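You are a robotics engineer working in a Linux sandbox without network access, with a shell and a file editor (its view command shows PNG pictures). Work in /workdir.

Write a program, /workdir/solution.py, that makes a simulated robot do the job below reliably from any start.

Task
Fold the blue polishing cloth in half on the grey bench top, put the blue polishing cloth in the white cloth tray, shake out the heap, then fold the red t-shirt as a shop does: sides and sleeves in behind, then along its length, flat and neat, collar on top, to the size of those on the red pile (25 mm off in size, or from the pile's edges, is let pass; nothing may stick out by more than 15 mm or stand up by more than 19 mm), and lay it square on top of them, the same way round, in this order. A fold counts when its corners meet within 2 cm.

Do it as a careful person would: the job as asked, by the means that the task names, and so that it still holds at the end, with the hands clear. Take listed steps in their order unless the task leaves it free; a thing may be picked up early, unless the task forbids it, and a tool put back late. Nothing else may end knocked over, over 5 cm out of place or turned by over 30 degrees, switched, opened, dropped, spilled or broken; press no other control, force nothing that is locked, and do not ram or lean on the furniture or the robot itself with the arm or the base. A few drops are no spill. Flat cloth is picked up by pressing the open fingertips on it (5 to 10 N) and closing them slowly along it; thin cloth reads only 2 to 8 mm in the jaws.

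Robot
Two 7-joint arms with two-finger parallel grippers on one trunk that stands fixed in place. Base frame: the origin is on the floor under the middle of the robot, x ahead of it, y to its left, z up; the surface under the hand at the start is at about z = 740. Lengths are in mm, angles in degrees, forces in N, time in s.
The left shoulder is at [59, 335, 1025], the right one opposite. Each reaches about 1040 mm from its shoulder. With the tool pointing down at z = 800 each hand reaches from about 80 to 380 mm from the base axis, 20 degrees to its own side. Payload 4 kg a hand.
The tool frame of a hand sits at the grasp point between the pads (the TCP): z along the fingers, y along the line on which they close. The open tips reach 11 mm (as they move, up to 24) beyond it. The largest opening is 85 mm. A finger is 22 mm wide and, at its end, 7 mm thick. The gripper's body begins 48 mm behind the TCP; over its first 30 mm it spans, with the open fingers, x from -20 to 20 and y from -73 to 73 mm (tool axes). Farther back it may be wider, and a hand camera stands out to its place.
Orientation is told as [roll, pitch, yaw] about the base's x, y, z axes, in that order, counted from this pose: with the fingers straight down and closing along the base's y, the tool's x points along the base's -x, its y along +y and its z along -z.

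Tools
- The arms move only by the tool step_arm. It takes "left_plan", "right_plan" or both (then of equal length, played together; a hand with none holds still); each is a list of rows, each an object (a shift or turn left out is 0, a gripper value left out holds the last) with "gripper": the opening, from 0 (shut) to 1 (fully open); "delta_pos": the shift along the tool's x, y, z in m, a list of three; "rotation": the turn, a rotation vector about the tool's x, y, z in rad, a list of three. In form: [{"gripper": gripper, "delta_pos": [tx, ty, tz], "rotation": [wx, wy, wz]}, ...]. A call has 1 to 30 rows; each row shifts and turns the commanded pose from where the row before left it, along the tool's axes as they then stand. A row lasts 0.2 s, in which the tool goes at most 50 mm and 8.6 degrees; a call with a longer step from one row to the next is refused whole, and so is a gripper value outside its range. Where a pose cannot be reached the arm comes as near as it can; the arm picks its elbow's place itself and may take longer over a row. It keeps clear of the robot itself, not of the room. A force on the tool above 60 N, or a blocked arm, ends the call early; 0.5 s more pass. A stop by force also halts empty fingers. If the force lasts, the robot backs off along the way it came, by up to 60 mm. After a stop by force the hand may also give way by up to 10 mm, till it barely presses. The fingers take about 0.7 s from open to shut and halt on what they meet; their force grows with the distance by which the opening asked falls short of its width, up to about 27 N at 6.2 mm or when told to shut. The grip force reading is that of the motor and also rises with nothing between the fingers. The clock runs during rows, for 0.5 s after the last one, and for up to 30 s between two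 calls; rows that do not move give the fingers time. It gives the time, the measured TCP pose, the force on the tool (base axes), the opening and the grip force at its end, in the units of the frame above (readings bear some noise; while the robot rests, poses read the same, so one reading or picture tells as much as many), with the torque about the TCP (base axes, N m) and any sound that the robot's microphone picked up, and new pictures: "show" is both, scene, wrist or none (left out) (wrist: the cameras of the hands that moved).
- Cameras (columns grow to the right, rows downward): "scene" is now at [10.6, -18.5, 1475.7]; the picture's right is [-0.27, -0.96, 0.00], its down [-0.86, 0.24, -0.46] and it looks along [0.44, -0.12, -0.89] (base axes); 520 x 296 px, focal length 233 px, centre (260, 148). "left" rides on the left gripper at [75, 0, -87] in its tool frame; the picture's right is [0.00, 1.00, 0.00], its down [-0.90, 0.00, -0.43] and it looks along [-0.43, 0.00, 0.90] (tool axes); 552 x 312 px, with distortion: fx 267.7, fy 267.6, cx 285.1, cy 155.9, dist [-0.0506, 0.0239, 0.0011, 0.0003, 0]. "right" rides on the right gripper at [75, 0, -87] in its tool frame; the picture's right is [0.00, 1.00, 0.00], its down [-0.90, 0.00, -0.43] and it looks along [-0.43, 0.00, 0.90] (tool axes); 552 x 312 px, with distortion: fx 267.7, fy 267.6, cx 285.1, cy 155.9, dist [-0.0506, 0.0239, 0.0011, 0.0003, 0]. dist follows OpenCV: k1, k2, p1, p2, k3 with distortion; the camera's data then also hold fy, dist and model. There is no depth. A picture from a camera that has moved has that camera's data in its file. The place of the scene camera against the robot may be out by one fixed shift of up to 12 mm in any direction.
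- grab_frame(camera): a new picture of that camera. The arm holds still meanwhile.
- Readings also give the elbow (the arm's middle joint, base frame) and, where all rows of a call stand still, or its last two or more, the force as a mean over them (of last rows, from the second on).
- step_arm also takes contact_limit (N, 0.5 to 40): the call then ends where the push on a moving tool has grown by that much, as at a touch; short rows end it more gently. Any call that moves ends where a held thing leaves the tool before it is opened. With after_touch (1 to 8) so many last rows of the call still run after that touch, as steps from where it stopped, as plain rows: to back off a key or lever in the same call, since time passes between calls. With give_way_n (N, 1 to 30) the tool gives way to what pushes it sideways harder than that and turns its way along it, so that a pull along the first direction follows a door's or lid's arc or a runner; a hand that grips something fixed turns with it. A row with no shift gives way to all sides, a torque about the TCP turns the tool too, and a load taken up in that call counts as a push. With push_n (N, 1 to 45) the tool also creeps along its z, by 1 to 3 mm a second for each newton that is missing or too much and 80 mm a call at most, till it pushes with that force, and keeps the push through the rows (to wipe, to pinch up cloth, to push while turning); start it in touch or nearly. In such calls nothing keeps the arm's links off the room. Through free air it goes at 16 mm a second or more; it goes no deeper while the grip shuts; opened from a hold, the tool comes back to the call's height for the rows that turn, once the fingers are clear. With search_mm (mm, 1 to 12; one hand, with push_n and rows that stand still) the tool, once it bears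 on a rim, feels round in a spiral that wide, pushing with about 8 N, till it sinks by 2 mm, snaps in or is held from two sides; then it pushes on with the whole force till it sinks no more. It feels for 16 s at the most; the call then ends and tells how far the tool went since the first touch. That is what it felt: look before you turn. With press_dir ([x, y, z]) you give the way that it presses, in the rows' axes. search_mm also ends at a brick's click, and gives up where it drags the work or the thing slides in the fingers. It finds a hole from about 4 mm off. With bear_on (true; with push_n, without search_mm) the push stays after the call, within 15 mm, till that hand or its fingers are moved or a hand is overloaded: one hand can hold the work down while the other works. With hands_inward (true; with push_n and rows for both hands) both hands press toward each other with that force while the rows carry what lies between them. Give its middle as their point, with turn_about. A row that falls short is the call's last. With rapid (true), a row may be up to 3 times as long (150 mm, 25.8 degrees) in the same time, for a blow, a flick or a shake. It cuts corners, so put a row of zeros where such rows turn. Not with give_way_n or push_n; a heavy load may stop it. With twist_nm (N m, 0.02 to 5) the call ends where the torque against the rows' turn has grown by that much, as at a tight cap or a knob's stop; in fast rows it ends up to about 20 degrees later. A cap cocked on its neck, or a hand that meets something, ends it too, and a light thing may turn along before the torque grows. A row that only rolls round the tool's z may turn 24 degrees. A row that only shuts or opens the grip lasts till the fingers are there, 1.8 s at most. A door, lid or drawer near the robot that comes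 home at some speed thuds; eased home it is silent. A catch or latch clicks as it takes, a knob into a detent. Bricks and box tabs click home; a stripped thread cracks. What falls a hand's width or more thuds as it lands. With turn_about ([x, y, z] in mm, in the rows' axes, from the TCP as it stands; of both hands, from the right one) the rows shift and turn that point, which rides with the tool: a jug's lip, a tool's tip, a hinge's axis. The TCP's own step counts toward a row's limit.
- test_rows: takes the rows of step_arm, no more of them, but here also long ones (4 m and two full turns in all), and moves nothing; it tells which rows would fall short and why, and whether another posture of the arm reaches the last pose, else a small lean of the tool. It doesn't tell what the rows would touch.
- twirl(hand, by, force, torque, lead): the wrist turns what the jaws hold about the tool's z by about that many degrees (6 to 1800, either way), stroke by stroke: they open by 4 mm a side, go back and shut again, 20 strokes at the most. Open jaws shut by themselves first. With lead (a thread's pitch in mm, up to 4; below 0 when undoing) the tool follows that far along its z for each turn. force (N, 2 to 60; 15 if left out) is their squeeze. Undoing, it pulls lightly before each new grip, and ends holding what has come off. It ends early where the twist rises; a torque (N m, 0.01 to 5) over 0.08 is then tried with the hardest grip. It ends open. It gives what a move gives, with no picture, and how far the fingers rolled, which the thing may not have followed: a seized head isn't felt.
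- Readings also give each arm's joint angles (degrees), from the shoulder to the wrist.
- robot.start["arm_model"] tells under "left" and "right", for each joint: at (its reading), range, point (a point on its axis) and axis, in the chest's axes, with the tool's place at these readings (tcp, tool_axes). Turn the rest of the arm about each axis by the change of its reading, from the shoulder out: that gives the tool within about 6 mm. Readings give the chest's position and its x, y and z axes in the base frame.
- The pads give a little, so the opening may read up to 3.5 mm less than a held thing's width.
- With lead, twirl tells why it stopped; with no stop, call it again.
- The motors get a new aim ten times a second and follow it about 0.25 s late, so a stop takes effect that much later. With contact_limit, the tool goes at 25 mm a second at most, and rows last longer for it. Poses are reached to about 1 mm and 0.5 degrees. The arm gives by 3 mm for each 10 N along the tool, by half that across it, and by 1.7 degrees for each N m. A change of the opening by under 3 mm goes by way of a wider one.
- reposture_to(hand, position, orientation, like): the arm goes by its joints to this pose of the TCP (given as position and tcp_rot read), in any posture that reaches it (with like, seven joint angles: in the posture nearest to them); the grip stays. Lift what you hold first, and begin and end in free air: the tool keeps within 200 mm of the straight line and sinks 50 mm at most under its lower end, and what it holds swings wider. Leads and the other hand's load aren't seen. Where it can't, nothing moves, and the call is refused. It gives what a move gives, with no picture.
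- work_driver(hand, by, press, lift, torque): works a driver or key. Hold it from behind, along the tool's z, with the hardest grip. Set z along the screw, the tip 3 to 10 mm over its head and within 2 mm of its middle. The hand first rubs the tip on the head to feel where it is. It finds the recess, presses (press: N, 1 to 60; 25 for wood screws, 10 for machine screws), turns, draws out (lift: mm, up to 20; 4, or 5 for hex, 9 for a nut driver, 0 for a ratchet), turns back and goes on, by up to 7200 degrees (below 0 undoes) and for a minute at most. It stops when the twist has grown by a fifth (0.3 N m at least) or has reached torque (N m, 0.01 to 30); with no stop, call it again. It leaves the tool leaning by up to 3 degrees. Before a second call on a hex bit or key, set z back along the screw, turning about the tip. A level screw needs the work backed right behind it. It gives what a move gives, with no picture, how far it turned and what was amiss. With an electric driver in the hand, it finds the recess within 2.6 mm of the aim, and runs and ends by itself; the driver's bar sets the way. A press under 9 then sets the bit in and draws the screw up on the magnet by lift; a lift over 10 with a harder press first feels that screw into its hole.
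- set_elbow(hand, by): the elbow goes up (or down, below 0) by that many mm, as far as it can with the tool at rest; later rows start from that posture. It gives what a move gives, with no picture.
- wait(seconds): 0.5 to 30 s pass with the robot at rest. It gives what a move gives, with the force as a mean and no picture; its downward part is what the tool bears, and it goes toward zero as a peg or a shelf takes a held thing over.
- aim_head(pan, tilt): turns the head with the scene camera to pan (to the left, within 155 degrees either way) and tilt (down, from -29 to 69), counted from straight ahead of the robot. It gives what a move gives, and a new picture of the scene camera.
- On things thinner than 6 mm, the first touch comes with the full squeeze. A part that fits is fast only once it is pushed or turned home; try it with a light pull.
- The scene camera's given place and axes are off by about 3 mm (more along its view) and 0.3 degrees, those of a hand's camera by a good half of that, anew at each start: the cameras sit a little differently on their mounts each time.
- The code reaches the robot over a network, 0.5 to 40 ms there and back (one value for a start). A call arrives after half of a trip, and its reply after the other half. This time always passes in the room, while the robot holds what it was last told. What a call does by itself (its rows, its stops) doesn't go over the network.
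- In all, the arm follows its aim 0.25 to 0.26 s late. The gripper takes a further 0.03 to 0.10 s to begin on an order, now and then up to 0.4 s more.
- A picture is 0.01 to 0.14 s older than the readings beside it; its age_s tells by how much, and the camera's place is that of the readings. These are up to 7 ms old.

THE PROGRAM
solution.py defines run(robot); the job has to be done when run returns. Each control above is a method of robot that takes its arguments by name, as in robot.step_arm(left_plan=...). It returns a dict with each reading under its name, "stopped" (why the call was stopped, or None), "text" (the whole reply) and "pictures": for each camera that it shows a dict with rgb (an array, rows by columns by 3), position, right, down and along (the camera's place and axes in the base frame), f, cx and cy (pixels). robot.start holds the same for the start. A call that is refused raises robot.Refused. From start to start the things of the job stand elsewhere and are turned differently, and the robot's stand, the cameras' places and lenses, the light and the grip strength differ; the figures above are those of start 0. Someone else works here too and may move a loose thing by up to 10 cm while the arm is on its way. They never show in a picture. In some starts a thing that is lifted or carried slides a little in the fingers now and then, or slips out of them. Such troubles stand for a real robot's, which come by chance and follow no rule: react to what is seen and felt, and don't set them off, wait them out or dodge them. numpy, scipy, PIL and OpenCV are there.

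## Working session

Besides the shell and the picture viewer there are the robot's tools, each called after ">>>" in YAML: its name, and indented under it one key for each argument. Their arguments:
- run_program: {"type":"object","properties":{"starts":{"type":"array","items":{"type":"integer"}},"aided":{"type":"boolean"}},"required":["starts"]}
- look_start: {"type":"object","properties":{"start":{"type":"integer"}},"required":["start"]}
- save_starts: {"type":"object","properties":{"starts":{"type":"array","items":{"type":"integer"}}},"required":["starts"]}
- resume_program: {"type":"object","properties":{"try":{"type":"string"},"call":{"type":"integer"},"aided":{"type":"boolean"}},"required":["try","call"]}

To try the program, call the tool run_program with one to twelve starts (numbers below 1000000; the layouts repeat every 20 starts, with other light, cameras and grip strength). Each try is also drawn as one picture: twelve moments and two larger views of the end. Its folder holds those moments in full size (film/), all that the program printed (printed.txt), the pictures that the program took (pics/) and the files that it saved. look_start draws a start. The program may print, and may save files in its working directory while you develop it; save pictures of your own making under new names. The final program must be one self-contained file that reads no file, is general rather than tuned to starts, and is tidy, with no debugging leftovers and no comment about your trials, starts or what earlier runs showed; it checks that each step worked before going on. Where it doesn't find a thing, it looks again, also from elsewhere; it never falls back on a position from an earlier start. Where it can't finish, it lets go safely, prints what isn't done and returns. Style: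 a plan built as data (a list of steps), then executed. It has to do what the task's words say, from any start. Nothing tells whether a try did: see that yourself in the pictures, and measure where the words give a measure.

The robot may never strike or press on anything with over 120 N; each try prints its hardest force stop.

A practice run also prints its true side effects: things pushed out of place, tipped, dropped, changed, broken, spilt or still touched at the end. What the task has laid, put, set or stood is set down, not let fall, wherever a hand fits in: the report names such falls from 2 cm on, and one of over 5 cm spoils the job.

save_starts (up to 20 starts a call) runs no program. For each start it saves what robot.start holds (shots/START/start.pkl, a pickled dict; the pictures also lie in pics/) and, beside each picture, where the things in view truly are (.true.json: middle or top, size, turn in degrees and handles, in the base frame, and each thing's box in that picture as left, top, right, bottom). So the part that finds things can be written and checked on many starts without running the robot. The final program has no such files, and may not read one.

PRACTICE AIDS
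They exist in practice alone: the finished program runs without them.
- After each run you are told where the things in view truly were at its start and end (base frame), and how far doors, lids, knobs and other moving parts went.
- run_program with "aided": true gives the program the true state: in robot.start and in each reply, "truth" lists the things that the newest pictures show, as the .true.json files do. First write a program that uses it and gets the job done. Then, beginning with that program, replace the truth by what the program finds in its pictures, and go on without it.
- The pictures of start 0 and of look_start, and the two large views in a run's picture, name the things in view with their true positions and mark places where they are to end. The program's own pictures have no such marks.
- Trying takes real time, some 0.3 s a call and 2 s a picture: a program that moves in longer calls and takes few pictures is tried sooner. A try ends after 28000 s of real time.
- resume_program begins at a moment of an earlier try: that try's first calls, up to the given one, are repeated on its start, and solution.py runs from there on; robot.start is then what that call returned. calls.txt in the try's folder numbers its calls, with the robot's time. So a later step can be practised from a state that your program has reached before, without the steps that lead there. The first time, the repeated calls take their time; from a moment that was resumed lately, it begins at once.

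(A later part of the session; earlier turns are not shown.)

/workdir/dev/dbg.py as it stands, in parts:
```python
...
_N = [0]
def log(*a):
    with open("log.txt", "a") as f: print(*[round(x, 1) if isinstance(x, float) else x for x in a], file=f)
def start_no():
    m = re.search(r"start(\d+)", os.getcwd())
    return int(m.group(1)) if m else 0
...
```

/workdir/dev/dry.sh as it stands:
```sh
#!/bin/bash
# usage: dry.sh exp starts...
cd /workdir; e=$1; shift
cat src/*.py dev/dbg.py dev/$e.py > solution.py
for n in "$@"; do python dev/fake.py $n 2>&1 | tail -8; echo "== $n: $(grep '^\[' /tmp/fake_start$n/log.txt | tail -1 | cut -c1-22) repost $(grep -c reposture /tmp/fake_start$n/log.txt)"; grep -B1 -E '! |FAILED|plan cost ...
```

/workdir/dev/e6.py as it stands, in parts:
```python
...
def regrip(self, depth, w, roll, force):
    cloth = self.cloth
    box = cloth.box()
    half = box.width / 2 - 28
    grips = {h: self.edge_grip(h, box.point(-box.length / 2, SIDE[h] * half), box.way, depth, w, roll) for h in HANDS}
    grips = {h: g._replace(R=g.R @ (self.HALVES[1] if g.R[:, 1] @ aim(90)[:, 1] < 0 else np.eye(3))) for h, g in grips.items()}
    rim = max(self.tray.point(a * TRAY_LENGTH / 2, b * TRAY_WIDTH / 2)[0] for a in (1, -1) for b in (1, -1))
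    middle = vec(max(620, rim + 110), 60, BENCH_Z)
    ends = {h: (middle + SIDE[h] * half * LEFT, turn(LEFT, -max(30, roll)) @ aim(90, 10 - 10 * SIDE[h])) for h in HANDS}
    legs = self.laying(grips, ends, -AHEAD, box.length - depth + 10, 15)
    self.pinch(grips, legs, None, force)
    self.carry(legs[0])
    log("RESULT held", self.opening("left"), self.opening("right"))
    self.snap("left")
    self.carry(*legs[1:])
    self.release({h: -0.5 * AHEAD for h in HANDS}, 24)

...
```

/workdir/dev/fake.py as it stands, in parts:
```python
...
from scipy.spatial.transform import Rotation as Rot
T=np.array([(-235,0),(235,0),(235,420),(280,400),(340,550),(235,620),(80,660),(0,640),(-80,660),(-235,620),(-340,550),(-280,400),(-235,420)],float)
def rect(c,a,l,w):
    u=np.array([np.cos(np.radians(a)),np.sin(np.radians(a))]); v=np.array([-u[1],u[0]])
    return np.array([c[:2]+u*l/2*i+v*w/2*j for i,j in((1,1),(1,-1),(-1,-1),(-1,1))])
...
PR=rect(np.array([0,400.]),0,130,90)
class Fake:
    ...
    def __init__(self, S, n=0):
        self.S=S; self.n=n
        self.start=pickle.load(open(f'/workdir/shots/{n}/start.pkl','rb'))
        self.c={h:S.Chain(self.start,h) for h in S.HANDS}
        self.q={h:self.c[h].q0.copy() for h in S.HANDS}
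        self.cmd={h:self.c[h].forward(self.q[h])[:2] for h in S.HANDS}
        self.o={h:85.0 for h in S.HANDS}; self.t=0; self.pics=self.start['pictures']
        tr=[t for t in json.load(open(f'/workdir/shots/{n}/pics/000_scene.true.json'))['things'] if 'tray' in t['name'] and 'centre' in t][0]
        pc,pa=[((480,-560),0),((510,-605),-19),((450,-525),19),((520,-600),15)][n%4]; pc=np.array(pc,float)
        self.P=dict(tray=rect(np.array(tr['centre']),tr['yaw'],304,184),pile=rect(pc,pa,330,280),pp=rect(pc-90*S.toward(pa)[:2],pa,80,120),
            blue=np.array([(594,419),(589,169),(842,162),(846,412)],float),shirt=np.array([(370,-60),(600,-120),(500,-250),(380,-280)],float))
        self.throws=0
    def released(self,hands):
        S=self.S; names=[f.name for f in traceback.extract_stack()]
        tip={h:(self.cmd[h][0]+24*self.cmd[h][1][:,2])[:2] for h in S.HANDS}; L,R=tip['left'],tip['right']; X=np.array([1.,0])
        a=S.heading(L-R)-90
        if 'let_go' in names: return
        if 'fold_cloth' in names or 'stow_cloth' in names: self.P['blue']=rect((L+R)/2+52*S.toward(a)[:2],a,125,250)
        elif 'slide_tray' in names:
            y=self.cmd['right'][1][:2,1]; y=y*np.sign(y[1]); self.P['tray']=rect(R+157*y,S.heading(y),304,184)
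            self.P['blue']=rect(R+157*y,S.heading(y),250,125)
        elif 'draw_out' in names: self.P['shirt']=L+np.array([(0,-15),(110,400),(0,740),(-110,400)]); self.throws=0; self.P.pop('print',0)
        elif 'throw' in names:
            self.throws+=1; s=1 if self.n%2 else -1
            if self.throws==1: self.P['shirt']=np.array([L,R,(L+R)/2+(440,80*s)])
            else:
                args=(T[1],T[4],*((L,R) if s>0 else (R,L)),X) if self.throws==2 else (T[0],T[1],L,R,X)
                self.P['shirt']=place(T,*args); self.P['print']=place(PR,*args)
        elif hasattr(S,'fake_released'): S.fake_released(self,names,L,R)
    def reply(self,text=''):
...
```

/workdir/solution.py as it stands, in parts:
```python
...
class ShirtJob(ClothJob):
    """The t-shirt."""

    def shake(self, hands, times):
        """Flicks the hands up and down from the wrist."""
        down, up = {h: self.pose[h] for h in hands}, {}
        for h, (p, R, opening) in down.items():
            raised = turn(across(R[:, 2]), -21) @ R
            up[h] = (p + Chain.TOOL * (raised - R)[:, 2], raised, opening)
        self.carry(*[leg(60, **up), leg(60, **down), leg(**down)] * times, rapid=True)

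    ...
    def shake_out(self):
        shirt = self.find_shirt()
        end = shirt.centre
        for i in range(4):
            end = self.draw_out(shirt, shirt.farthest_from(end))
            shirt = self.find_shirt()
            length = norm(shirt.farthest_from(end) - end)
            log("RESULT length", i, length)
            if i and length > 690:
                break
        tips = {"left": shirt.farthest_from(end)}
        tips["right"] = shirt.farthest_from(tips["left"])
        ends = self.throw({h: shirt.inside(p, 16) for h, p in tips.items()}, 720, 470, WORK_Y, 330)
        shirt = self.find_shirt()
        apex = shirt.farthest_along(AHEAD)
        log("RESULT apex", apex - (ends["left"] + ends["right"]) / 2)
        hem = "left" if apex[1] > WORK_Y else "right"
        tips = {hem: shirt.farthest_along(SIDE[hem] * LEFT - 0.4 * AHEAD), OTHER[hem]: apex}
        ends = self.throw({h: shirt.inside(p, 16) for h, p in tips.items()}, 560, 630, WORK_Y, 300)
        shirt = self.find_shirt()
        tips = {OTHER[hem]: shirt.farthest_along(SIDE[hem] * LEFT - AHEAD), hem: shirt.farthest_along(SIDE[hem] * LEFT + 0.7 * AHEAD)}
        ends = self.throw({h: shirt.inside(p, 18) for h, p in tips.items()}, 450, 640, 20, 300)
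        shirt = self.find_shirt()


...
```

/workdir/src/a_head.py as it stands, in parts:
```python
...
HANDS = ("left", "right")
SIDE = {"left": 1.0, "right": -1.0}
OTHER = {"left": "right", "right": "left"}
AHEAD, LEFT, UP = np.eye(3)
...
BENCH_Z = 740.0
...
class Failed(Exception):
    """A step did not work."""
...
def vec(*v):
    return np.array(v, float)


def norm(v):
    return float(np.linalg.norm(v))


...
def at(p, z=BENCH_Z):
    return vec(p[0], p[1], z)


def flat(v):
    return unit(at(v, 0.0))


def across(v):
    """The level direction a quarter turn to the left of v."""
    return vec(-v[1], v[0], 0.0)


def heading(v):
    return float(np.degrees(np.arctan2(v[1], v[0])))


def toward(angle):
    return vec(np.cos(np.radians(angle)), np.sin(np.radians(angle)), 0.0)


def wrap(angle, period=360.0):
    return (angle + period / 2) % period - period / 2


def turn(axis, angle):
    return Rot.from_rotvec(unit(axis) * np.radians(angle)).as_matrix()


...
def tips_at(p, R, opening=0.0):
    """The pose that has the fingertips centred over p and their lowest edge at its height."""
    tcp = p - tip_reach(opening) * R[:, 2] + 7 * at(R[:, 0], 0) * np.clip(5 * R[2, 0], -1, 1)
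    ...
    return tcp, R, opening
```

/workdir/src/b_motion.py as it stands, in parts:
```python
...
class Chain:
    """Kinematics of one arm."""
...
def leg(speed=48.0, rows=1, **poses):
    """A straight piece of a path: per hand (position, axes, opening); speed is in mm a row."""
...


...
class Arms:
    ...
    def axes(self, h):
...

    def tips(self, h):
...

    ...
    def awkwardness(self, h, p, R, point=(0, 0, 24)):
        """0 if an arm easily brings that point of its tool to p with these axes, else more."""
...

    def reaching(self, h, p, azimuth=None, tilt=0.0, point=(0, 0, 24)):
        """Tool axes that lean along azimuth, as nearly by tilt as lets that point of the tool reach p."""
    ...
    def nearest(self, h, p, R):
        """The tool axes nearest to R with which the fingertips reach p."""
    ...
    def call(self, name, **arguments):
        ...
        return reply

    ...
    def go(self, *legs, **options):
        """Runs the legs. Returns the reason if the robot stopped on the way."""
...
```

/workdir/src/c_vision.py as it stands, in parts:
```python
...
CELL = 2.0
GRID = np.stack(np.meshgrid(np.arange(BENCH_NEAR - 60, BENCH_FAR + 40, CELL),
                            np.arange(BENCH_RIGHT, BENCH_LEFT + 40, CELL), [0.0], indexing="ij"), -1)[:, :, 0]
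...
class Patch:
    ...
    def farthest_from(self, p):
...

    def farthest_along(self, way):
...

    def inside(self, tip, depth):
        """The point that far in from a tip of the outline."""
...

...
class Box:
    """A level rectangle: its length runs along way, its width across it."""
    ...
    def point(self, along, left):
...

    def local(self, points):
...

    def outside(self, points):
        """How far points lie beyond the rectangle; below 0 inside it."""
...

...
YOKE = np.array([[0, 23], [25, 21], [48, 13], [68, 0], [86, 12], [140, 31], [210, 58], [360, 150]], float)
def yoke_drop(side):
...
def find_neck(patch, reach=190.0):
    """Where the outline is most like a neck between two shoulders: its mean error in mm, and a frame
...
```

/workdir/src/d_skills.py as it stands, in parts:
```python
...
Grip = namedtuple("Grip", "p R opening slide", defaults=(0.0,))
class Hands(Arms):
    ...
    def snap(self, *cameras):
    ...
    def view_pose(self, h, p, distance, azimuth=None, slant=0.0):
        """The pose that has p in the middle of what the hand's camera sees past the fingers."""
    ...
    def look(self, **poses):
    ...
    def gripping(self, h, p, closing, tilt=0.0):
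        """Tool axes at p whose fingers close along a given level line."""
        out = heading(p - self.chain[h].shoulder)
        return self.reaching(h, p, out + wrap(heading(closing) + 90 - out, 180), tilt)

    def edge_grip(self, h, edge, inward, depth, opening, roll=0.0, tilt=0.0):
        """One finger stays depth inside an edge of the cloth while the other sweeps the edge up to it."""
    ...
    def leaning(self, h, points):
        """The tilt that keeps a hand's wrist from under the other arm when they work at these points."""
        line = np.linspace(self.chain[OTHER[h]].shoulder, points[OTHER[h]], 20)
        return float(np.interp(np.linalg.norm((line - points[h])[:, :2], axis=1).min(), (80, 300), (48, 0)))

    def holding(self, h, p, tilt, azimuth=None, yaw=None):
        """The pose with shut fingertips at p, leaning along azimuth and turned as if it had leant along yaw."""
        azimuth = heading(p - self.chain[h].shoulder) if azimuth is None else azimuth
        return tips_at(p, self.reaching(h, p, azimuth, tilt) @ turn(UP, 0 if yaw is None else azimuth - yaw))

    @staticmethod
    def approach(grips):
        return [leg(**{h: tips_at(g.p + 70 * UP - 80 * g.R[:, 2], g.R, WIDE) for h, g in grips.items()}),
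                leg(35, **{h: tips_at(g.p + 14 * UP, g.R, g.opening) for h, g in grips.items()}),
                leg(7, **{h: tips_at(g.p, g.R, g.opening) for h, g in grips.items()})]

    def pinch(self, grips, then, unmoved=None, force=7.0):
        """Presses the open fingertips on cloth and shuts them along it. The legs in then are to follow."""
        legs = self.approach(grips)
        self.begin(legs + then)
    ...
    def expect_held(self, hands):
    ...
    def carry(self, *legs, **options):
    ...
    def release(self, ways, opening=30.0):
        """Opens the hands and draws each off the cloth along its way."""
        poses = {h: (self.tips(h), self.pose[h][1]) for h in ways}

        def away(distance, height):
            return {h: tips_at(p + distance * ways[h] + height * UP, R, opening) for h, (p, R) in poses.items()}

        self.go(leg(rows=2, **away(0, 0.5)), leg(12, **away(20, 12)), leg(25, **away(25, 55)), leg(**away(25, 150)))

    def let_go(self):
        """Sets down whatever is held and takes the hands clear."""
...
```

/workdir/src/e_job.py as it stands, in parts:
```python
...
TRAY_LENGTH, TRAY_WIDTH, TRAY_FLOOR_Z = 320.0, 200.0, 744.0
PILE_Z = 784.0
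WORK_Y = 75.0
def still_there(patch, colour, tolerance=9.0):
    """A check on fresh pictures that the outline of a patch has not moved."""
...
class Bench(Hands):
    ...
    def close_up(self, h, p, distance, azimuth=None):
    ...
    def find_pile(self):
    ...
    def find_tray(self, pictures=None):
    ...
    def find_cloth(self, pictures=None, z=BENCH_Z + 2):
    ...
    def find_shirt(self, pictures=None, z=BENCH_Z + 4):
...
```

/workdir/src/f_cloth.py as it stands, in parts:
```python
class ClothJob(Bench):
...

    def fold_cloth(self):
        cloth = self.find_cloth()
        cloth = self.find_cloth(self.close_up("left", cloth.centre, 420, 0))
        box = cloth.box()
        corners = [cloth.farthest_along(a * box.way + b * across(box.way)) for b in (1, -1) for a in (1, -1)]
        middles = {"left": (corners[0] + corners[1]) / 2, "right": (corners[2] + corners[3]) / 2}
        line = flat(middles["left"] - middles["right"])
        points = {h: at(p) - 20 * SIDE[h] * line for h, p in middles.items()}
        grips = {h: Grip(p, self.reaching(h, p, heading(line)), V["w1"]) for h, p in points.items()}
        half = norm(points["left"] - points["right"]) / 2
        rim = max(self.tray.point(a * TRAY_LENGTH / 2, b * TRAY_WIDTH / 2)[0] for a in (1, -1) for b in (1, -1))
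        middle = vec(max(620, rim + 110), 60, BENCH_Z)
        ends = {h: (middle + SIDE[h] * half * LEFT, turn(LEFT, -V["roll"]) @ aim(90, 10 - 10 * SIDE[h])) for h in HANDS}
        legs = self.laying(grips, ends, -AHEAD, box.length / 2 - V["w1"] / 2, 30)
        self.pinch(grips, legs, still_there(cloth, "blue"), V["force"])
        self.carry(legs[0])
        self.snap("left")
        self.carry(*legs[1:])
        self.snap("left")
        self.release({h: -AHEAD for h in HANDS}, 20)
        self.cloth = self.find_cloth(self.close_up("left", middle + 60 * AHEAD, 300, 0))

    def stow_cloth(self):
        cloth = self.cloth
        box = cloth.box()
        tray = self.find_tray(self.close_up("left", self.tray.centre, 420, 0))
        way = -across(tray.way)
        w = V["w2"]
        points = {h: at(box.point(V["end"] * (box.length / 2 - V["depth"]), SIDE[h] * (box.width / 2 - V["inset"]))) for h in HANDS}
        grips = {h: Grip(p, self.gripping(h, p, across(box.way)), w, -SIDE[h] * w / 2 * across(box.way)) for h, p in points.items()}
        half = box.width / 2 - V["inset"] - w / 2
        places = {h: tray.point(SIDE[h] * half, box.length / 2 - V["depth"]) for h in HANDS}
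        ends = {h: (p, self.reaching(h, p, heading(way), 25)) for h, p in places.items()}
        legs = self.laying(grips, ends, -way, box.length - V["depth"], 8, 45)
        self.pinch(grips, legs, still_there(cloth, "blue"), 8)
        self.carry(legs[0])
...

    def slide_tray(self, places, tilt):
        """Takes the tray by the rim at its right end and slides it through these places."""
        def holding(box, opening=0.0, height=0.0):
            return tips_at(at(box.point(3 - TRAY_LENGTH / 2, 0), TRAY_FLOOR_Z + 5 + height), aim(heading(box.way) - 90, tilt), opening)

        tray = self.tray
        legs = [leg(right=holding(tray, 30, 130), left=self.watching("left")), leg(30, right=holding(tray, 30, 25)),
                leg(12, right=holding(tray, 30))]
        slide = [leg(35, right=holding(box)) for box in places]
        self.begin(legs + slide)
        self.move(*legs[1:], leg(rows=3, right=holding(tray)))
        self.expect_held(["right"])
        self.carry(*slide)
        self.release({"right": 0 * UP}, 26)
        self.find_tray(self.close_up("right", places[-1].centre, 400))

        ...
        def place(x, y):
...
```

```bash
cd /workdir && python - <<'E'
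def sub(f,a,b,n=1):
    s=open(f).read(); assert a in s,(f,a); open(f,'w').write(s.replace(a,b,n))
sub('src/d_skills.py','''    @staticmethod
    def approach(''','''    def rolled(self, h, p, R, way, lean):
        """The axes R rolled till the fingers point toward way by lean, or as far as the arm can."""
        def cost(axes):
            return abs(np.degrees(np.arctan2(axes[:, 2] @ way, -axes[2, 2])) - lean) + self.awkwardness(h, p, axes)

        return min((turn(across(way), -angle) @ R for angle in range(-30, 100, 3)), key=cost)

    def laying(self, grips, places, way, length, drag, clearance=25.0):
        """Legs that lift cloth till it hangs and lay it, moving along way, with the grips ending at places."""
        held = {h: g.p + g.slide for h, g in grips.items()}
        yaw = turn(UP, heading(places["left"] - places["right"]) - heading(held["left"] - held["right"]))
        top = places["left"][2] + length + clearance
        start = {h: p - (length + drag) * way + (length + 4) * UP for h, p in places.items()}

        def poses(points, lean, height=None):
            return {h: tips_at(at(p, height or p[2]), self.rolled(h, p, yaw @ grips[h].R, -way, lean))
                    for h, p in points.items()}

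        return [leg(30, **{h: tips_at(at(p, top), grips[h].R) for h, p in held.items()}),
                leg(30, **poses(start, 20, top)), leg(10, 3, **poses(start, 20)),
                leg(20, **poses(places, 45, places["left"][2] + 4))]

    @staticmethod
    def approach(''')
s=open('src/f_cloth.py').read()
i=s.index('    @staticmethod\n    def laying'); j=s.index('    def slide_tray')
s=s[:i]+'''    def fold_cloth(self):
        """Lifts the cloth by its middle line, so that the halves hang together, and lays it down like that."""
        cloth = self.find_cloth()
        cloth = self.find_cloth(self.close_up("left", cloth.centre, 420, 0))
        box = cloth.box()
        corners = [cloth.farthest_along(a * box.way + b * across(box.way)) for b in (1, -1) for a in (1, -1)]
        middles = {"left": (corners[0] + corners[1]) / 2, "right": (corners[2] + corners[3]) / 2}
        line = flat(middles["left"] - middles["right"])
        points = {h: at(p) - 20 * SIDE[h] * line for h, p in middles.items()}
        grips = {h: Grip(p, self.reaching(h, p, heading(line)), 36) for h, p in points.items()}
        half = norm(points["left"] - points["right"]) / 2
        rim = max(self.tray.point(a * TRAY_LENGTH / 2, b * TRAY_WIDTH / 2)[0] for a in (1, -1) for b in (1, -1))
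        middle = vec(max(600, rim + 85), 120, BENCH_Z)
        legs = self.laying(grips, {h: middle + SIDE[h] * half * LEFT for h in HANDS}, -AHEAD, box.length / 2 - 18, 30)
        self.pinch(grips, legs, still_there(cloth, "blue"), 8)
        self.carry(*legs)
        self.release({h: -0.5 * AHEAD for h in HANDS}, 24)
        self.cloth = self.find_cloth(self.close_up("left", middle + 60 * AHEAD, 300, 0))

    def stow_cloth(self):
        """Takes the folded cloth by its fold and lays it in the tray."""
        cloth = self.cloth
        box = cloth.box()
        tray = self.find_tray(self.close_up("left", self.tray.centre, 420, 0))
        half = box.width / 2 - 28
        grips = {h: self.edge_grip(h, box.point(-box.length / 2, SIDE[h] * half), box.way, 23, 42, V["broll"], 15 - 15 * SIDE[h])
                 for h in HANDS}
        places = {h: tray.point(SIDE[h] * half, 20 - box.length / 2) for h in HANDS}
        legs = self.laying(grips, places, -across(tray.way), box.length - 15, 10, 45)
        self.pinch(grips, legs, still_there(cloth, "blue"), 5)
        self.carry(*legs)
        self.release({h: -0.4 * across(tray.way) for h in HANDS}, 20)
        self.cloth = self.find_cloth(self.close_up("left", tray.centre, 360, 0), TRAY_FLOOR_Z + 3)

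'''+s[j:]
open('src/f_cloth.py','w').write(s)
E
cat > src/g_shirt.py <<'E'


SHIRT_LENGTH, SHIRT_WIDTH = 645.0, 450.0
HANG, LAID = vec(545, 500, BENCH_Z + 650), vec(545, -150, BENCH_Z + 6)


class ShirtJob(ClothJob):
    """The t-shirt."""

    def shake(self, times):
        """Flicks the hands up and down from the wrist."""
        down, up = dict(self.pose), {}
        for h, (p, R, opening) in down.items():
            raised = turn(across(R[:, 2]), -21) @ R
            up[h] = (p + Chain.TOOL * (raised - R)[:, 2], raised, opening)
        self.carry(*[leg(60, **up), leg(60, **down), leg(**down)] * times, rapid=True)

    def draw_out(self, shirt, tip):
        """Hangs the shirt from a tip and lays it out lengthwise. Returns where that tip ends."""
        p = at(shirt.inside(tip, 18))
        R = self.reaching("left", p)
        top, end = vec(770, 470, BENCH_Z + 830), vec(410, -260, BENCH_Z + 10)
        legs = [leg(left=tips_at(p + 200 * UP, R)),
                leg(left=self.holding("left", at((p + top) / 2, BENCH_Z + 620), 60)),
                leg(left=self.holding("left", top, 80, 0)),
                leg(20, left=self.holding("left", at(top + (end - top) * 0.15, BENCH_Z + 700), 70, -10)),
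                leg(left=self.holding("left", end, 25))]
        self.pinch({"left": Grip(p, R, 50)}, legs)
        self.carry(*legs[:3])
        self.carry(*legs[3:])
        self.release({"left": -LEFT}, 50)
        return end

    def throw(self, points):
        """Hangs the shirt from two opposite tips, draws them apart, shakes it and lays it toward the robot."""
        grips = {h: Grip(at(p), self.reaching(h, at(p), None, self.leaning(h, points)), 44) for h, p in points.items()}
        middle, half = at((points["left"] + points["right"]) / 2), at(points["left"] - points["right"], 0) / 2
        angle, slack = wrap(heading(half) - 90), min(norm(half), 300)
        top = vec(520, WORK_Y, BENCH_Z + 505)

        def both(centre, offset, tilt, speed=48.0):
            return leg(speed, **{h: self.holding(h, centre + SIDE[h] * offset, tilt) for h in HANDS})

        def laying(width):
            swing = [(590, 505), (660, 505), (715, 490), (745, 440), (745, 370)]
            return ([both(vec(x, WORK_Y, BENCH_Z + z), width * LEFT, 62, 150) for x, z in swing],
                    [both(vec(545, WORK_Y, BENCH_Z + 180), width * LEFT, 45),
                     both(vec(345, WORK_Y, BENCH_Z + 8), width * LEFT, 30)])

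        lift = [both(middle + (top - middle) * s, toward(90 + angle * (1 - s)) * (norm(half) + (slack - norm(half)) * s), 25 + 37 * s)
                for s in (0.25, 0.5, 0.75, 1.0)]
        apart = both(top, 400 * LEFT, 62, 5)
        self.pinch(grips, lift + [apart] + sum(laying(370), []))
        self.carry(*lift)
        self.go(apart, contact_limit=2.0)
        self.expect_held(HANDS)
        width = norm(self.tips("left") - self.tips("right")) / 2 - 3
        log("RESULT width", 2 * width)
        self.shake(2)
        self.carry({**both(top, width * LEFT, 62), "rows": 4})
        swing, lay = laying(width)
        self.carry(*swing, rapid=True)
        self.carry(*lay)
        self.release({h: 0.5 * SIDE[h] * LEFT - 0.5 * AHEAD for h in HANDS}, 44)

    def shake_out(self):
        """Hangs and shakes the heap by its farthest tips until the neck and both shoulders lie open."""
        shirt = self.find_shirt()
        end, drawn = shirt.centre, 0
        for _ in range(9):
            tip = shirt.farthest_from(end)
            log("RESULT length", drawn, norm(tip - end), "neck", find_neck(shirt)[0], "area", shirt.area / 1000)
            if shirt.area > 140000 and find_neck(shirt)[0] < 4.4:
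                self.shirt = shirt
                return
            if drawn and norm(tip - end) > 760 - 30 * drawn:
                self.throw({"left": shirt.inside(tip, 16), "right": shirt.inside(shirt.farthest_from(tip), 16)})
                end, drawn = vec(-5000, WORK_Y, BENCH_Z), 0
            else:
                end, drawn = self.draw_out(shirt, tip), drawn + 1
            shirt = self.find_shirt()
        raise Failed("the t-shirt does not fall open")

    def shoulder_grip(self, h, points, closing):
        """A pinch that closes as nearly along that line as the arm allows and does not stretch the yoke."""
        p, lean = points[h], self.leaning(h, points)

        def cost(angle):
            R = self.gripping(h, p, turn(UP, angle) @ closing)
            return abs(angle) / 2 + np.degrees(np.arccos(-0.9999 * R[2, 2])) + self.awkwardness(h, p, R)

        R = self.gripping(h, p, turn(UP, min(range(-80, 91, 10), key=cost)) @ closing)
        return Grip(p, R, 44, 22 * (R[:, 1] @ flat(points[OTHER[h]] - p)) * R[:, 1])

    def spread(self, neck, side):
        """Hangs the shirt by its shoulders, the left hand on that side of the neck, and lays it across the bench."""
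        s = V["shoulder"]
        points = {h: neck.point(-yoke_drop(s) - V["inside"], side * SIDE[h] * s) for h in HANDS}
        grips = {h: self.shoulder_grip(h, points, turn(UP, V["closing"] - 15 * side * SIDE[h]) @ neck.way) for h in HANDS}
        held = {h: g.p + g.slide for h, g in grips.items()}
        middle, half = (held["left"] + held["right"]) / 2, (held["left"] - held["right"]) / 2
        angle = wrap(heading(half) - 90) + 90

        def both(centre, turned, tilt, speed=48.0, wider=V["wider"]):
            poses = {}
            for h in HANDS:
                p = centre + SIDE[h] * (norm(half) + wider) * toward(angle * (1 - turned))
                azimuth = -SIDE[h] * max(30, -SIDE[h] * heading(p - self.chain[h].shoulder))
                poses[h] = self.holding(h, p, tilt, azimuth, heading(grips[h].R[:, 1]) + 90 - angle * turned)
            return leg(speed, **poses)

        over = vec(490, 130, HANG[2])
        lift = [leg(30, **{h: tips_at(p + 60 * UP, grips[h].R) for h, p in held.items()})]
        lift += [both(middle + (over - middle) * s, 0.7 * s * s, 70 * s) for s in (0.35, 0.6, 0.8, 1.0)]
        lift += [both((over + HANG) / 2, 0.9, 70), both(HANG, 1, 70, 30)]
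        touch = HANG - vec(0, 120, 90)
        lay = [both(touch, 1, 62, 20), both((touch + LAID) / 2, 1, 25, 35), both(LAID, 1, 0, 30, 0)]
        self.pinch(grips, lift + lay)
        self.carry(*lift)
        self.snap("scene")
        self.carry(*lay)
        self.release({h: -0.7 * LEFT + 0.3 * SIDE[h] * AHEAD for h in HANDS}, 40)

    def face_up(self, neck):
        chest = Box(neck.point(-230, 0), neck.way, 260, 300)
        return ((self.view.light > 1.05) & self.shirt.mask & (chest.outside(GRID) < 0)).sum() * CELL ** 2 > 600

    def lay_flat(self):
        for i in range(3):
            error, neck = find_neck(self.shirt, 150)
            log("RESULT neck", error, neck.centre, heading(neck.way), "up", self.face_up(neck), "area", self.shirt.area / 1000)
            crosswise = neck.way @ LEFT < -0.94
            if crosswise and self.face_up(neck):
                return
            self.spread(neck, -1 if crosswise or neck.way[0] < 0 else 1)
            self.shirt = self.find_shirt()

    def fold_side(self, side, neck, hem):
        """Lifts the fold line of one side, so that the side and its sleeve hang, and lays the body back over them."""
        half = (self.pile.width + 14) / 2
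        ends = {"right": neck.point(-yoke_drop(half), side * half), "left": hem}
        line = flat(ends["left"] - ends["right"])
        out = -side * across(line)
        mode = V["hem"][side > 0]
        grips = {h: Grip(p, self.gripping(h, p, out), 44) for h in HANDS for p in [ends[h] - SIDE[h] * 18 * line]}
        ridge = {h: 22 for h in HANDS}
        if mode[0] == "across":
            grips["left"], ridge["left"] = grips["left"]._replace(opening=mode[1]), mode[1] / 2
        else:
            inward = turn(UP, side * mode[1]) @ -line
            grips["left"] = self.edge_grip("left", ends["left"], inward, mode[2], mode[2] + 24, mode[3])
            ridge["left"] = 8 + (ends["left"] - grips["left"].p - grips["left"].slide) @ out
        log("RESULT hem grip", mode)
        places = {h: g.p + g.slide - ((g.p + g.slide - ends[h]) @ out + ridge[h]) * out for h, g in grips.items()}

        def both(height, lean, speed, rows=1, pull=0.0):
            points = {h: p + height * (UP - out) + 4 * UP + SIDE[h] * pull * line for h, p in places.items()}
            return leg(speed, rows, **{h: tips_at(p, self.rolled(h, p, grips[h].R, -out, lean)) for h, p in points.items()})

        hang = YOKE[-1, 0] - half - 22
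        pull = V["pull"]
        legs = [both(30, 0, 15), both(hang + 35, 0, 30, 1, pull), both(hang + 30, 0, 5, 4, pull), both(hang - 40, 5, 15, 1, pull), both(0, 45, 22, 1, pull / 2)]
        self.pinch(grips, legs)
        log("RESULT held", self.opening("left"), self.opening("right"))
        self.carry(*legs[:2])
        self.snap("scene", "left")
        self.carry(*legs[2:])
        self.release({h: 0.7 * out + 0.5 * SIDE[h] * line for h in HANDS}, 24)

    def fold_sides(self):
        for side in V["order"]:
            error, neck = find_neck(self.shirt, 120)
            corner = at(self.shirt.farthest_along(side * across(neck.way) - neck.way))
            if side == V["order"][0]:
                other = at(self.shirt.farthest_along(-side * across(neck.way) - neck.way))
                log("RESULT hem", neck.local(corner), neck.local(other))
                p = (corner + other) / 2 + (corner - other) * (self.pile.width + 14) / 2 / SHIRT_WIDTH
            else:
                other = at(self.shirt.farthest_along(-side * across(neck.way) - neck.way))
                p = other + side * (self.pile.width + 10) * across(neck.way)
            near = self.shirt.edge[np.abs((self.shirt.edge - p) @ across(neck.way)) < 4]
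            self.fold_side(side, neck, at(near[np.argmin(near @ neck.way)]))
            self.shirt = self.find_shirt()

    def stack(self):
        """Lifts the strip at its cross fold, so that the hem's half hangs behind, and lays it on the pile."""
        self.find_pile()
        pile, strip = self.pile, self.shirt.box(-LEFT)
        error, neck = find_neck(self.shirt, 120)
        length = pile.length + 20
        station = strip.local(neck.centre)[0] - length
        near = strip.local(self.shirt.edge)
        near = near[np.abs(near[:, 0] - station) < 14, 1]
        edges = {"left": strip.point(station, near.max()), "right": strip.point(station, near.min())}
        log("RESULT strip", strip.length, strip.width, np.ptp(near), error)
        depth, w, roll = V["mid"]
        grips = {h: self.edge_grip(h, p, -SIDE[h] * across(strip.way), depth, w, roll if h == "right" else min(roll, 8), 15 - 15 * SIDE[h])
                 for h, p in edges.items()}
        held = {h: g.p + g.slide for h, g in grips.items()}
        middle, half = (held["left"] + held["right"]) / 2, norm(held["left"] - held["right"]) / 2
        angle = wrap(heading(pile.way) - heading(strip.way))

        def both(centre, turned, inward, lean, speed=35.0, rows=1):
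            yaw, poses = turn(UP, angle * turned), {}
            way = yaw @ strip.way
            for h in HANDS:
                p = centre + SIDE[h] * half * across(way)
                R = turn(across(way), -lean) @ turn(way, -SIDE[h] * inward) @ yaw @ grips[h].R
                poses[h] = tips_at(p, self.nearest(h, p, R))
            return leg(speed, rows, **poses)

        end = pile.point(10 - pile.length / 2, 0) + 14 * UP
        tail = SHIRT_LENGTH - length
        start = at(end + (tail + 15) * pile.way, PILE_Z + tail + 20)
        top, over = middle + vec(-30, -120, length + 20), at(start, PILE_Z + length + 15)
        lean = V["lean"]
        lift = [both(middle + 60 * UP, 0, 0, 0, 15), both(top, 0.15, 0, 0, 30)]
        lift += [both(top + (over - top) * s, t, 45 * s, 0) for s, t in ((0.25, 0.6), (0.6, 1), (1, 1))]
        lay = [both(start, 1, 45, 0, 15), both((start + end) / 2, 1, 40, lean / 3, 22), both(end, 1, 35, lean, 18)]
        self.pinch(grips, lift + lay, None, 6)
        log("RESULT held", self.opening("left"), self.opening("right"))
        self.carry(*lift[:2])
        self.snap("scene", "right")
        self.carry(*lift[2:])
        self.snap("scene")
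        self.carry(*lay)
        self.snap("scene")
        self.release({h: 1.6 * SIDE[h] * across(pile.way) for h in HANDS}, 30)
        self.find_pile()
        self.look(right=self.view_pose("right", pile.centre, 420, 60, 45))
E
cat > dev/e7.py <<'E'

_v = start_no() % 20
HEM = [("across", 44), ("edge", 0, 26, 3), ("across", 64), ("edge", 45, 30, 3), ("edge", 0, 34, 0), ("edge", 30, 30, 0)]
V = dict(broll=[0, 10, 20][_v % 3], shoulder=[200, 240, 175][_v % 3], inside=[14, 18][_v // 3 % 2], closing=[0, 90][_v // 3 % 2], wider=[5, 12][_v // 6 % 2],
         hem=(HEM[_v % 6], HEM[(_v + 1 + _v // 6) % 6]), pull=[4, 10][_v % 2], order=[(1, -1), (-1, 1)][_v // 2 % 2],
         mid=[(30, 54, 0), (40, 64, 5), (30, 56, 20), (48, 74, 0)][_v % 4], lean=[20, 45][_v // 4 % 2])

def run(robot):
    j = ShirtJob(robot)
    log(V)
    j.call("aim_head", pan=-5, tilt=50)
    for step in (j.find_pile, j.find_tray, j.fold_cloth, j.stow_cloth, j.park_tray, j.shake_out, j.lay_flat, j.fold_sides, j.stack):
        for attempt in range(2):
            log("STEP", step.__name__, _N[0])
            try:
                step()
                break
            except Failed as e:
                log("RESULT FAILED", step.__name__, e)
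                j.let_go()
                if time.time() - _T0 > 2400: return
                if step == j.stow_cloth: j.cloth = j.find_cloth()
                if step in (j.lay_flat, j.fold_sides, j.stack): j.shirt = j.find_shirt()
E
python - <<'E'
s=open('/workdir/dev/fake.py').read()
i=s.index("T=np.array"); j=s.index("\n",i)
s=s[:i]+"_h=[(225,0),(228,390),(280,365),(360,495),(210,587),(140,614),(86,633),(68,645),(48,632),(25,624)]\nT=np.array([(-225,0)]+_h+[(-x,y) for x,y in _h[:0:-1]],float)"+s[j:]
i=s.index("        if 'fold_cloth' in names"); j=s.index("        elif 'slide_tray'")
s=s[:i]+"        if 'fold_cloth' in names or 'stow_cloth' in names: self.P['blue']=rect((L+R)/2+(45 if 'fold_cloth' in names else -45)*S.toward(a)[:2],a,125,250)\n"+s[j:]
i=s.index("        elif 'draw_out'"); j=s.index("        elif hasattr(S,'fake_released')")
s=s[:i]+'''        elif 'draw_out' in names: self.P['shirt']=L+np.array([(0,-15),(260,300),(330,670),(80,400)]); self.P.pop('print',0)
        elif 'throw' in names:
            s=1 if self.n%2 else -1; self.up=self.n//2%2
            P=np.array([(228,390)]+_h[2:]+[(-x,y) for x,y in _h[:0:-1]]+[(-225,0)],float)
            args=(T[0],T[4],*((L,R) if s>0 else (R,L)),X); k=np.array([-1,1]); m=(L+R)*(1,0)
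            f=lambda Q:place(Q,*args) if place(P,*args)[:,0].mean()>L[0] else place(Q,*args)*k+m
            self.P['shirt']=f(P); self.first=True
            if self.up: self.P['print']=f(PR)
        elif 'spread' in names:
            if not self.first: self.up=1
            self.first=False; self.o0=(L+R)/2+(0,575); self.Q=T.copy()
            self.P['shirt']=self.o0+T*(1,-1); self.P.pop('print',0)
            if self.up: self.P['print']=self.o0+PR*(1,-1)
        elif 'fold_side' in names:
            s=np.sign(L[0]-self.o0[0]); self.Q[:,0]=s*np.minimum(s*self.Q[:,0],140); self.P['shirt']=self.o0+self.Q*(1,-1)
        elif 'stack' in names: self.P.pop('shirt',0); self.P.pop('print',0)
'''+s[j:]
s=s.replace("pc,pa=[((480,-560),0),((510,-605),-19),((450,-525),19),((520,-600),15)][n%4]","pc,pa=[((441,-568),-12),((487,-525),12),((434,-590),-13),((441,-611),3),((514,-534),-12),((456,-587),-5),((500,-600),10),((491,-575),18),((460,-609),8),((474,-542),-22),((405,-578),0),((483,-555),-12)][n%12]")
open('/workdir/dev/fake.py','w').write(s)
E
dev/dry.sh e7 0 1 2 3; grep RESULT /tmp/fake_start0/log.txt
```

```text
== 0: [174 19s t=362.1] stac repost 14
[39 5s t=52.0] stow_cloth/release 12 | l [509,304,924] o20.0 j[8,60,7,47,0,117,-81] | r [476,106,929] o20.0 j[9,60,-34,62,-24,75,45] 
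    ! MISS left 7 
    ! FAST 19
[41 5s t=55.6] close_up/begin 1 | l [377,221,1001] o85.0 j[12,-2,-12,120,7,49,-28] | r [492,-315,1172] o85.0 j[-49,15,-35,80,-29,85,88]
   plan cost 32.3
[55 7s t=84.9] close_up/begin 7 | l [492,465,1172] o85.0 j[-23,24,30,66,-46,110,113] | r [781,-542,1028] o85.0 j[-31,54,-51,42,47,72,-17]
   plan cost 33.0
[109 14s t=210.3] pinch/begin 1 | l [348,-154,901] o85.0 j[36,50,-49,72,-143,-73,-100] | r [742,-153,902] o85.0 j[4,78,-102,31,98,103,131]
   plan cost 28.8
[121 15s t=257.6] overview/begin 1 | l [492,464,1172] o85.0 j[-67,64,-123,64,-137,-106,-136] | r [492,-315,1172] o85.0 j[-41,14,-23,80,148,-87,-90]
   plan cost 42.9
[127 16s t=270.7] pinch/begin 1 | l [680,430,904] o85.0 j[-11,51,-2,53,-2,76,10] | r [685,-172,901] o85.0 j[25,55,30,49,155,-81,-92]
   plan cost 29.2
== 1: [184 19s t=390.2] stac repost 19
[60 7s t=105.8] close_up/begin 7 | l [492,465,1172] o85.0 j[-51,25,-18,65,-29,100,101] | r [781,-542,1028] o85.0 j[-31,54,-51,42,47,72,-17]
   plan cost 32.4
[98 12s t=186.8] pinch/begin 1 | l [762,96,900] o85.0 j[20,63,-21,35,-142,-77,-70] | r [470,-255,901] o85.0 j[17,24,10,105,-5,51,59]
   plan cost 29.5
[116 14s t=231.0] pinch/begin 1 | l [307,-132,901] o85.0 j[35,47,-52,82,-142,-70,-105] | r [772,-128,901] o85.0 j[5,79,-102,34,106,98,127]
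   plan cost 50.7
[128 14s t=277.4] overview/begin 1 | l [492,465,1172] o85.0 j[-72,56,-108,64,-150,-99,-125] | r [492,-315,1172] o85.0 j[-41,13,-23,80,148,-87,-90]
   plan cost 48.7
[134 16s t=283.3] pinch/begin 1 | l [680,408,901] o85.0 j[-30,68,-77,54,-115,-93,-113] | r [685,-172,901] o85.0 j[25,55,30,50,155,-81,-92]
   plan cost 27.8
[145 16s t=312.3] overview/begin 1 | l [492,465,1172] o85.0 j[-51,25,-18,65,-29,100,101] | r [492,-315,1172] o85.0 j[1,13,32,82,137,-94,-80]
   plan cost 44.0
[168 19s t=355.3] pinch/begin 1 | l [688,108,905] o85.0 j[9,74,-82,25,73,105,56] | r [409,68,899] o85.0 j[38,27,2,110,-50,29,-84]
   plan cost 28.2
== 2: [162 17s t=322.8] stac repost 12
[43 5s t=67.9] stow_cloth/release 8 | l [513,321,924] o20.0 j[12,60,16,47,0,117,-71] | r [458,127,929] o20.0 j[11,56,-30,70,-31,66,45] 
    ! MISS left 7
[45 5s t=71.5] close_up/begin 1 | l [371,247,1000] o85.0 j[19,-5,0,122,7,49,-23] | r [492,-315,1172] o85.0 j[-44,14,-27,80,-31,86,89]
   plan cost 31.9
[61 7s t=107.0] close_up/begin 7 | l [492,465,1172] o85.0 j[-51,25,-18,65,-29,100,101] | r [781,-542,1028] o85.0 j[-31,54,-50,42,46,72,-17]
   plan cost 32.3
[139 16s t=274.5] overview/begin 1 | l [492,465,1172] o85.0 j[-66,30,-49,64,-15,96,90] | r [492,-315,1172] o85.0 j[-71,33,-85,80,0,78,63]
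   plan cost 61.8
[146 17s t=287.0] pinch/begin 14 | l [695,107,906] o85.0 j[18,75,-27,2,24,110,70] 
    ! MISS left 5
[147 17s t=287.7] pinch/begin 1 | l [695,107,906] o85.0 j[18,75,-26,2,23,110,70] | r [384,66,907] o85.0 j[50,21,6,124,-89,10,-44] 
    ! MISS left 5
   plan cost 90.6
[157 17s t=310.9] stack/release 17 | l [333,-396,983] o30.0 j[54,43,-18,75,-7,19,-35] | r [262,-724,989] o30.0 j[-82,55,-32,50,4,117,64] 
== 3: [153 17s t=287.7] stac repost 8
[56 7s t=90.8] close_up/begin 7 | l [492,465,1172] o85.0 j[-20,25,35,66,-47,111,114] | r [781,-542,1028] o85.0 j[-31,54,-50,42,45,72,-17]
   plan cost 34.6
[113 14s t=206.6] fold_side/carry 27 | l [388,405,770] o3.0 j[-24,32,-8,136,-9,3,71] | r [418,-180,769] o3.0 j[20,38,-16,138,125,27,-65] 
    ! FAST 13
[148 17s t=272.8] stack/release 14 | l [291,-473,982] o30.0 j[65,58,-39,47,57,51,-100] | r [307,-758,977] o30.0 j[-61,55,-2,40,0,117,78] 
    ! MISS right 9 
    ! FAST 20
[151 17s t=285.4] close_up/begin 1 | l [492,465,1172] o85.0 j[-51,25,-18,65,-29,100,101] | r [407,-611,1220] o85.0 j[-49,12,-4,63,-10,94,44]
   plan cost 36.8
RESULT length 0 146.2 neck 16.5 area 31.6
RESULT length 1 737.0 neck 6.7 area 78.8
RESULT width 794.0
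RESULT length 0 5812.3 neck 1.0 area 226.4
RESULT neck 1.0 [696. 281. 740.] 40.1 up False area 226.4
RESULT neck 1.1 [ 548. -222.  740.] -90.0 up False area 314.2
RESULT neck 1.0 [ 548. -220.  740.] -90.0 up True area 314.3
RESULT hem [-646.  223.] [-644. -223.]
RESULT hem grip ('edge', 0, 26, 3)
RESULT held 3.0 3.0
RESULT hem grip ('across', 44)
RESULT held 3.0 3.0
RESULT strip 629.8 281.5 280.0 1.0
RESULT held 3.0 3.0
```

```bash
cd /workdir && python - <<'E'
def sub(f,a,b,n=1):
    s=open(f).read(); assert a in s,(f,a); open(f,'w').write(s.replace(a,b,n))
sub('src/d_skills.py','''        self.go(leg(rows=2, **away(0, 0.5)), leg(12, **away(20, 12)), leg(25, **away(25, 55)), leg(**away(25, 150)))
''','''        clear = {h: (p + 25 * ways[h] + 160 * UP, R) for h, (p, R) in poses.items()}
        self.go(leg(rows=2, **away(0, 0.5)), leg(10, **away(22, 8)), leg(25, **away(30, 55)),
                leg(**{h: tips_at(p, self.nearest(h, p, R), opening) for h, (p, R) in clear.items()}))
''')
E
LINES_MAX=4 dev/dry.sh e7 4 5 6 7 8 9 10 11 | cut -c1-170
```

```text
== 4: [181 20s t=388.6] stac repost 16
[116 14s t=237.3] pinch/begin 1 | l [304,-130,901] o85.0 j[64,36,4,84,-2,61,-165] | r [775,-150,900] o85.0 j[12,61,15,36,-30,76,65]
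   plan cost 426.5
[123 15s t=259.1] spread/carry 30 | l [776,32,935] o3.0 j[175,-75,86,57,91,75,16] | r [320,-3,927] o3.0 j[73,15,28,117,-18,37,-148] 
    ! MISS left 48
== 5: [176 19s t=375.2] stac repost 15
[110 14s t=221.0] pinch/begin 1 | l [368,-160,901] o85.0 j[59,43,2,69,-2,68,-162] | r [718,-160,901] o85.0 j[2,69,-63,32,57,95,44]
   plan cost 289.8
[117 14s t=241.6] spread/carry 30 | l [712,11,924] o3.0 j[175,-74,87,66,89,78,7] | r [386,-15,915] o3.0 j[-120,-22,-152,109,-22,40,-124] 
    ! MISS left 41 
== 6: [155 17s t=308.1] stac repost 9
[140 17s t=272.6] pinch/begin 18 | l [695,107,906] o85.0 j[18,75,-26,2,23,110,70] | r [384,67,907] o85.0 j[31,23,-19,123,-29,0,-102] 
    ! MISS left 5
   plan cost 286.6
[148 17s t=291.3] stack/carry 26 | l [330,-502,823] o3.0 j[101,78,50,55,1,16,-97] | r [385,-743,826] o3.0 j[-69,70,-27,42,6,102,95] 
== 7: [158 17s t=295.9] stac repost 10
[84 10s t=145.3] throw/carry 5 | l [728,468,1133] o3.0 j[-12,18,0,100,-30,0,31] | r [727,-322,1133] o3.0 j[0,16,-1,102,-3,-1,3] 
    ! FAST 18
[93 12s t=164.8] pinch/begin 1 | l [762,96,900] o85.0 j[25,61,0,36,18,74,-64] | r [470,-255,901] o85.0 j[18,24,11,105,-6,51,60]
   plan cost 43.7
== 8: [179 19s t=381.1] stac repost 17
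[112 14s t=227.7] pinch/begin 1 | l [373,-164,901] o85.0 j[37,53,-48,66,37,76,-96] | r [723,-163,901] o85.0 j[2,78,-102,30,95,106,132]
   plan cost 29.3
[164 19s t=344.5] pinch/begin 1 | l [685,108,901] o85.0 j[4,67,-64,40,56,92,50] | r [411,68,895] o85.0 j[12,34,-33,105,-13,26,-116]
   plan cost 31.8
== 9: [166 20s t=313.9] stac repost 6
[108 15s t=195.8] pinch/begin 1 | l [344,-151,901] o85.0 j[-90,-63,-99,73,-61,90,-124] | r [742,-156,902] o85.0 j[1,78,-102,28,90,101,45]
   plan cost 265.3
[113 15s t=211.1] spread/carry 20 | l [715,507,1410] o3.0 j[-38,31,5,40,-72,78,111] | r [345,479,1407] o3.0 j[71,37,1,36,-1,26,-175] 
    ! GAP 10
== 10: [155 17s t=292.4] stac repost 9
[140 16s t=256.4] pinch/begin 1 | l [693,104,906] o85.0 j[18,75,-14,2,11,111,71] | r [380,64,907] o85.0 j[17,26,-38,123,-88,-9,-41]
   plan cost 105.1
[150 16s t=279.6] stack/release 14 | l [264,-412,993] o30.0 j[87,40,18,79,-20,17,-53] | r [268,-737,990] o30.0 j[-68,43,-6,60,-1,104,87] 
    ! MISS right 4 
== 11: [151 18s t=282.5] stac repost 7
```

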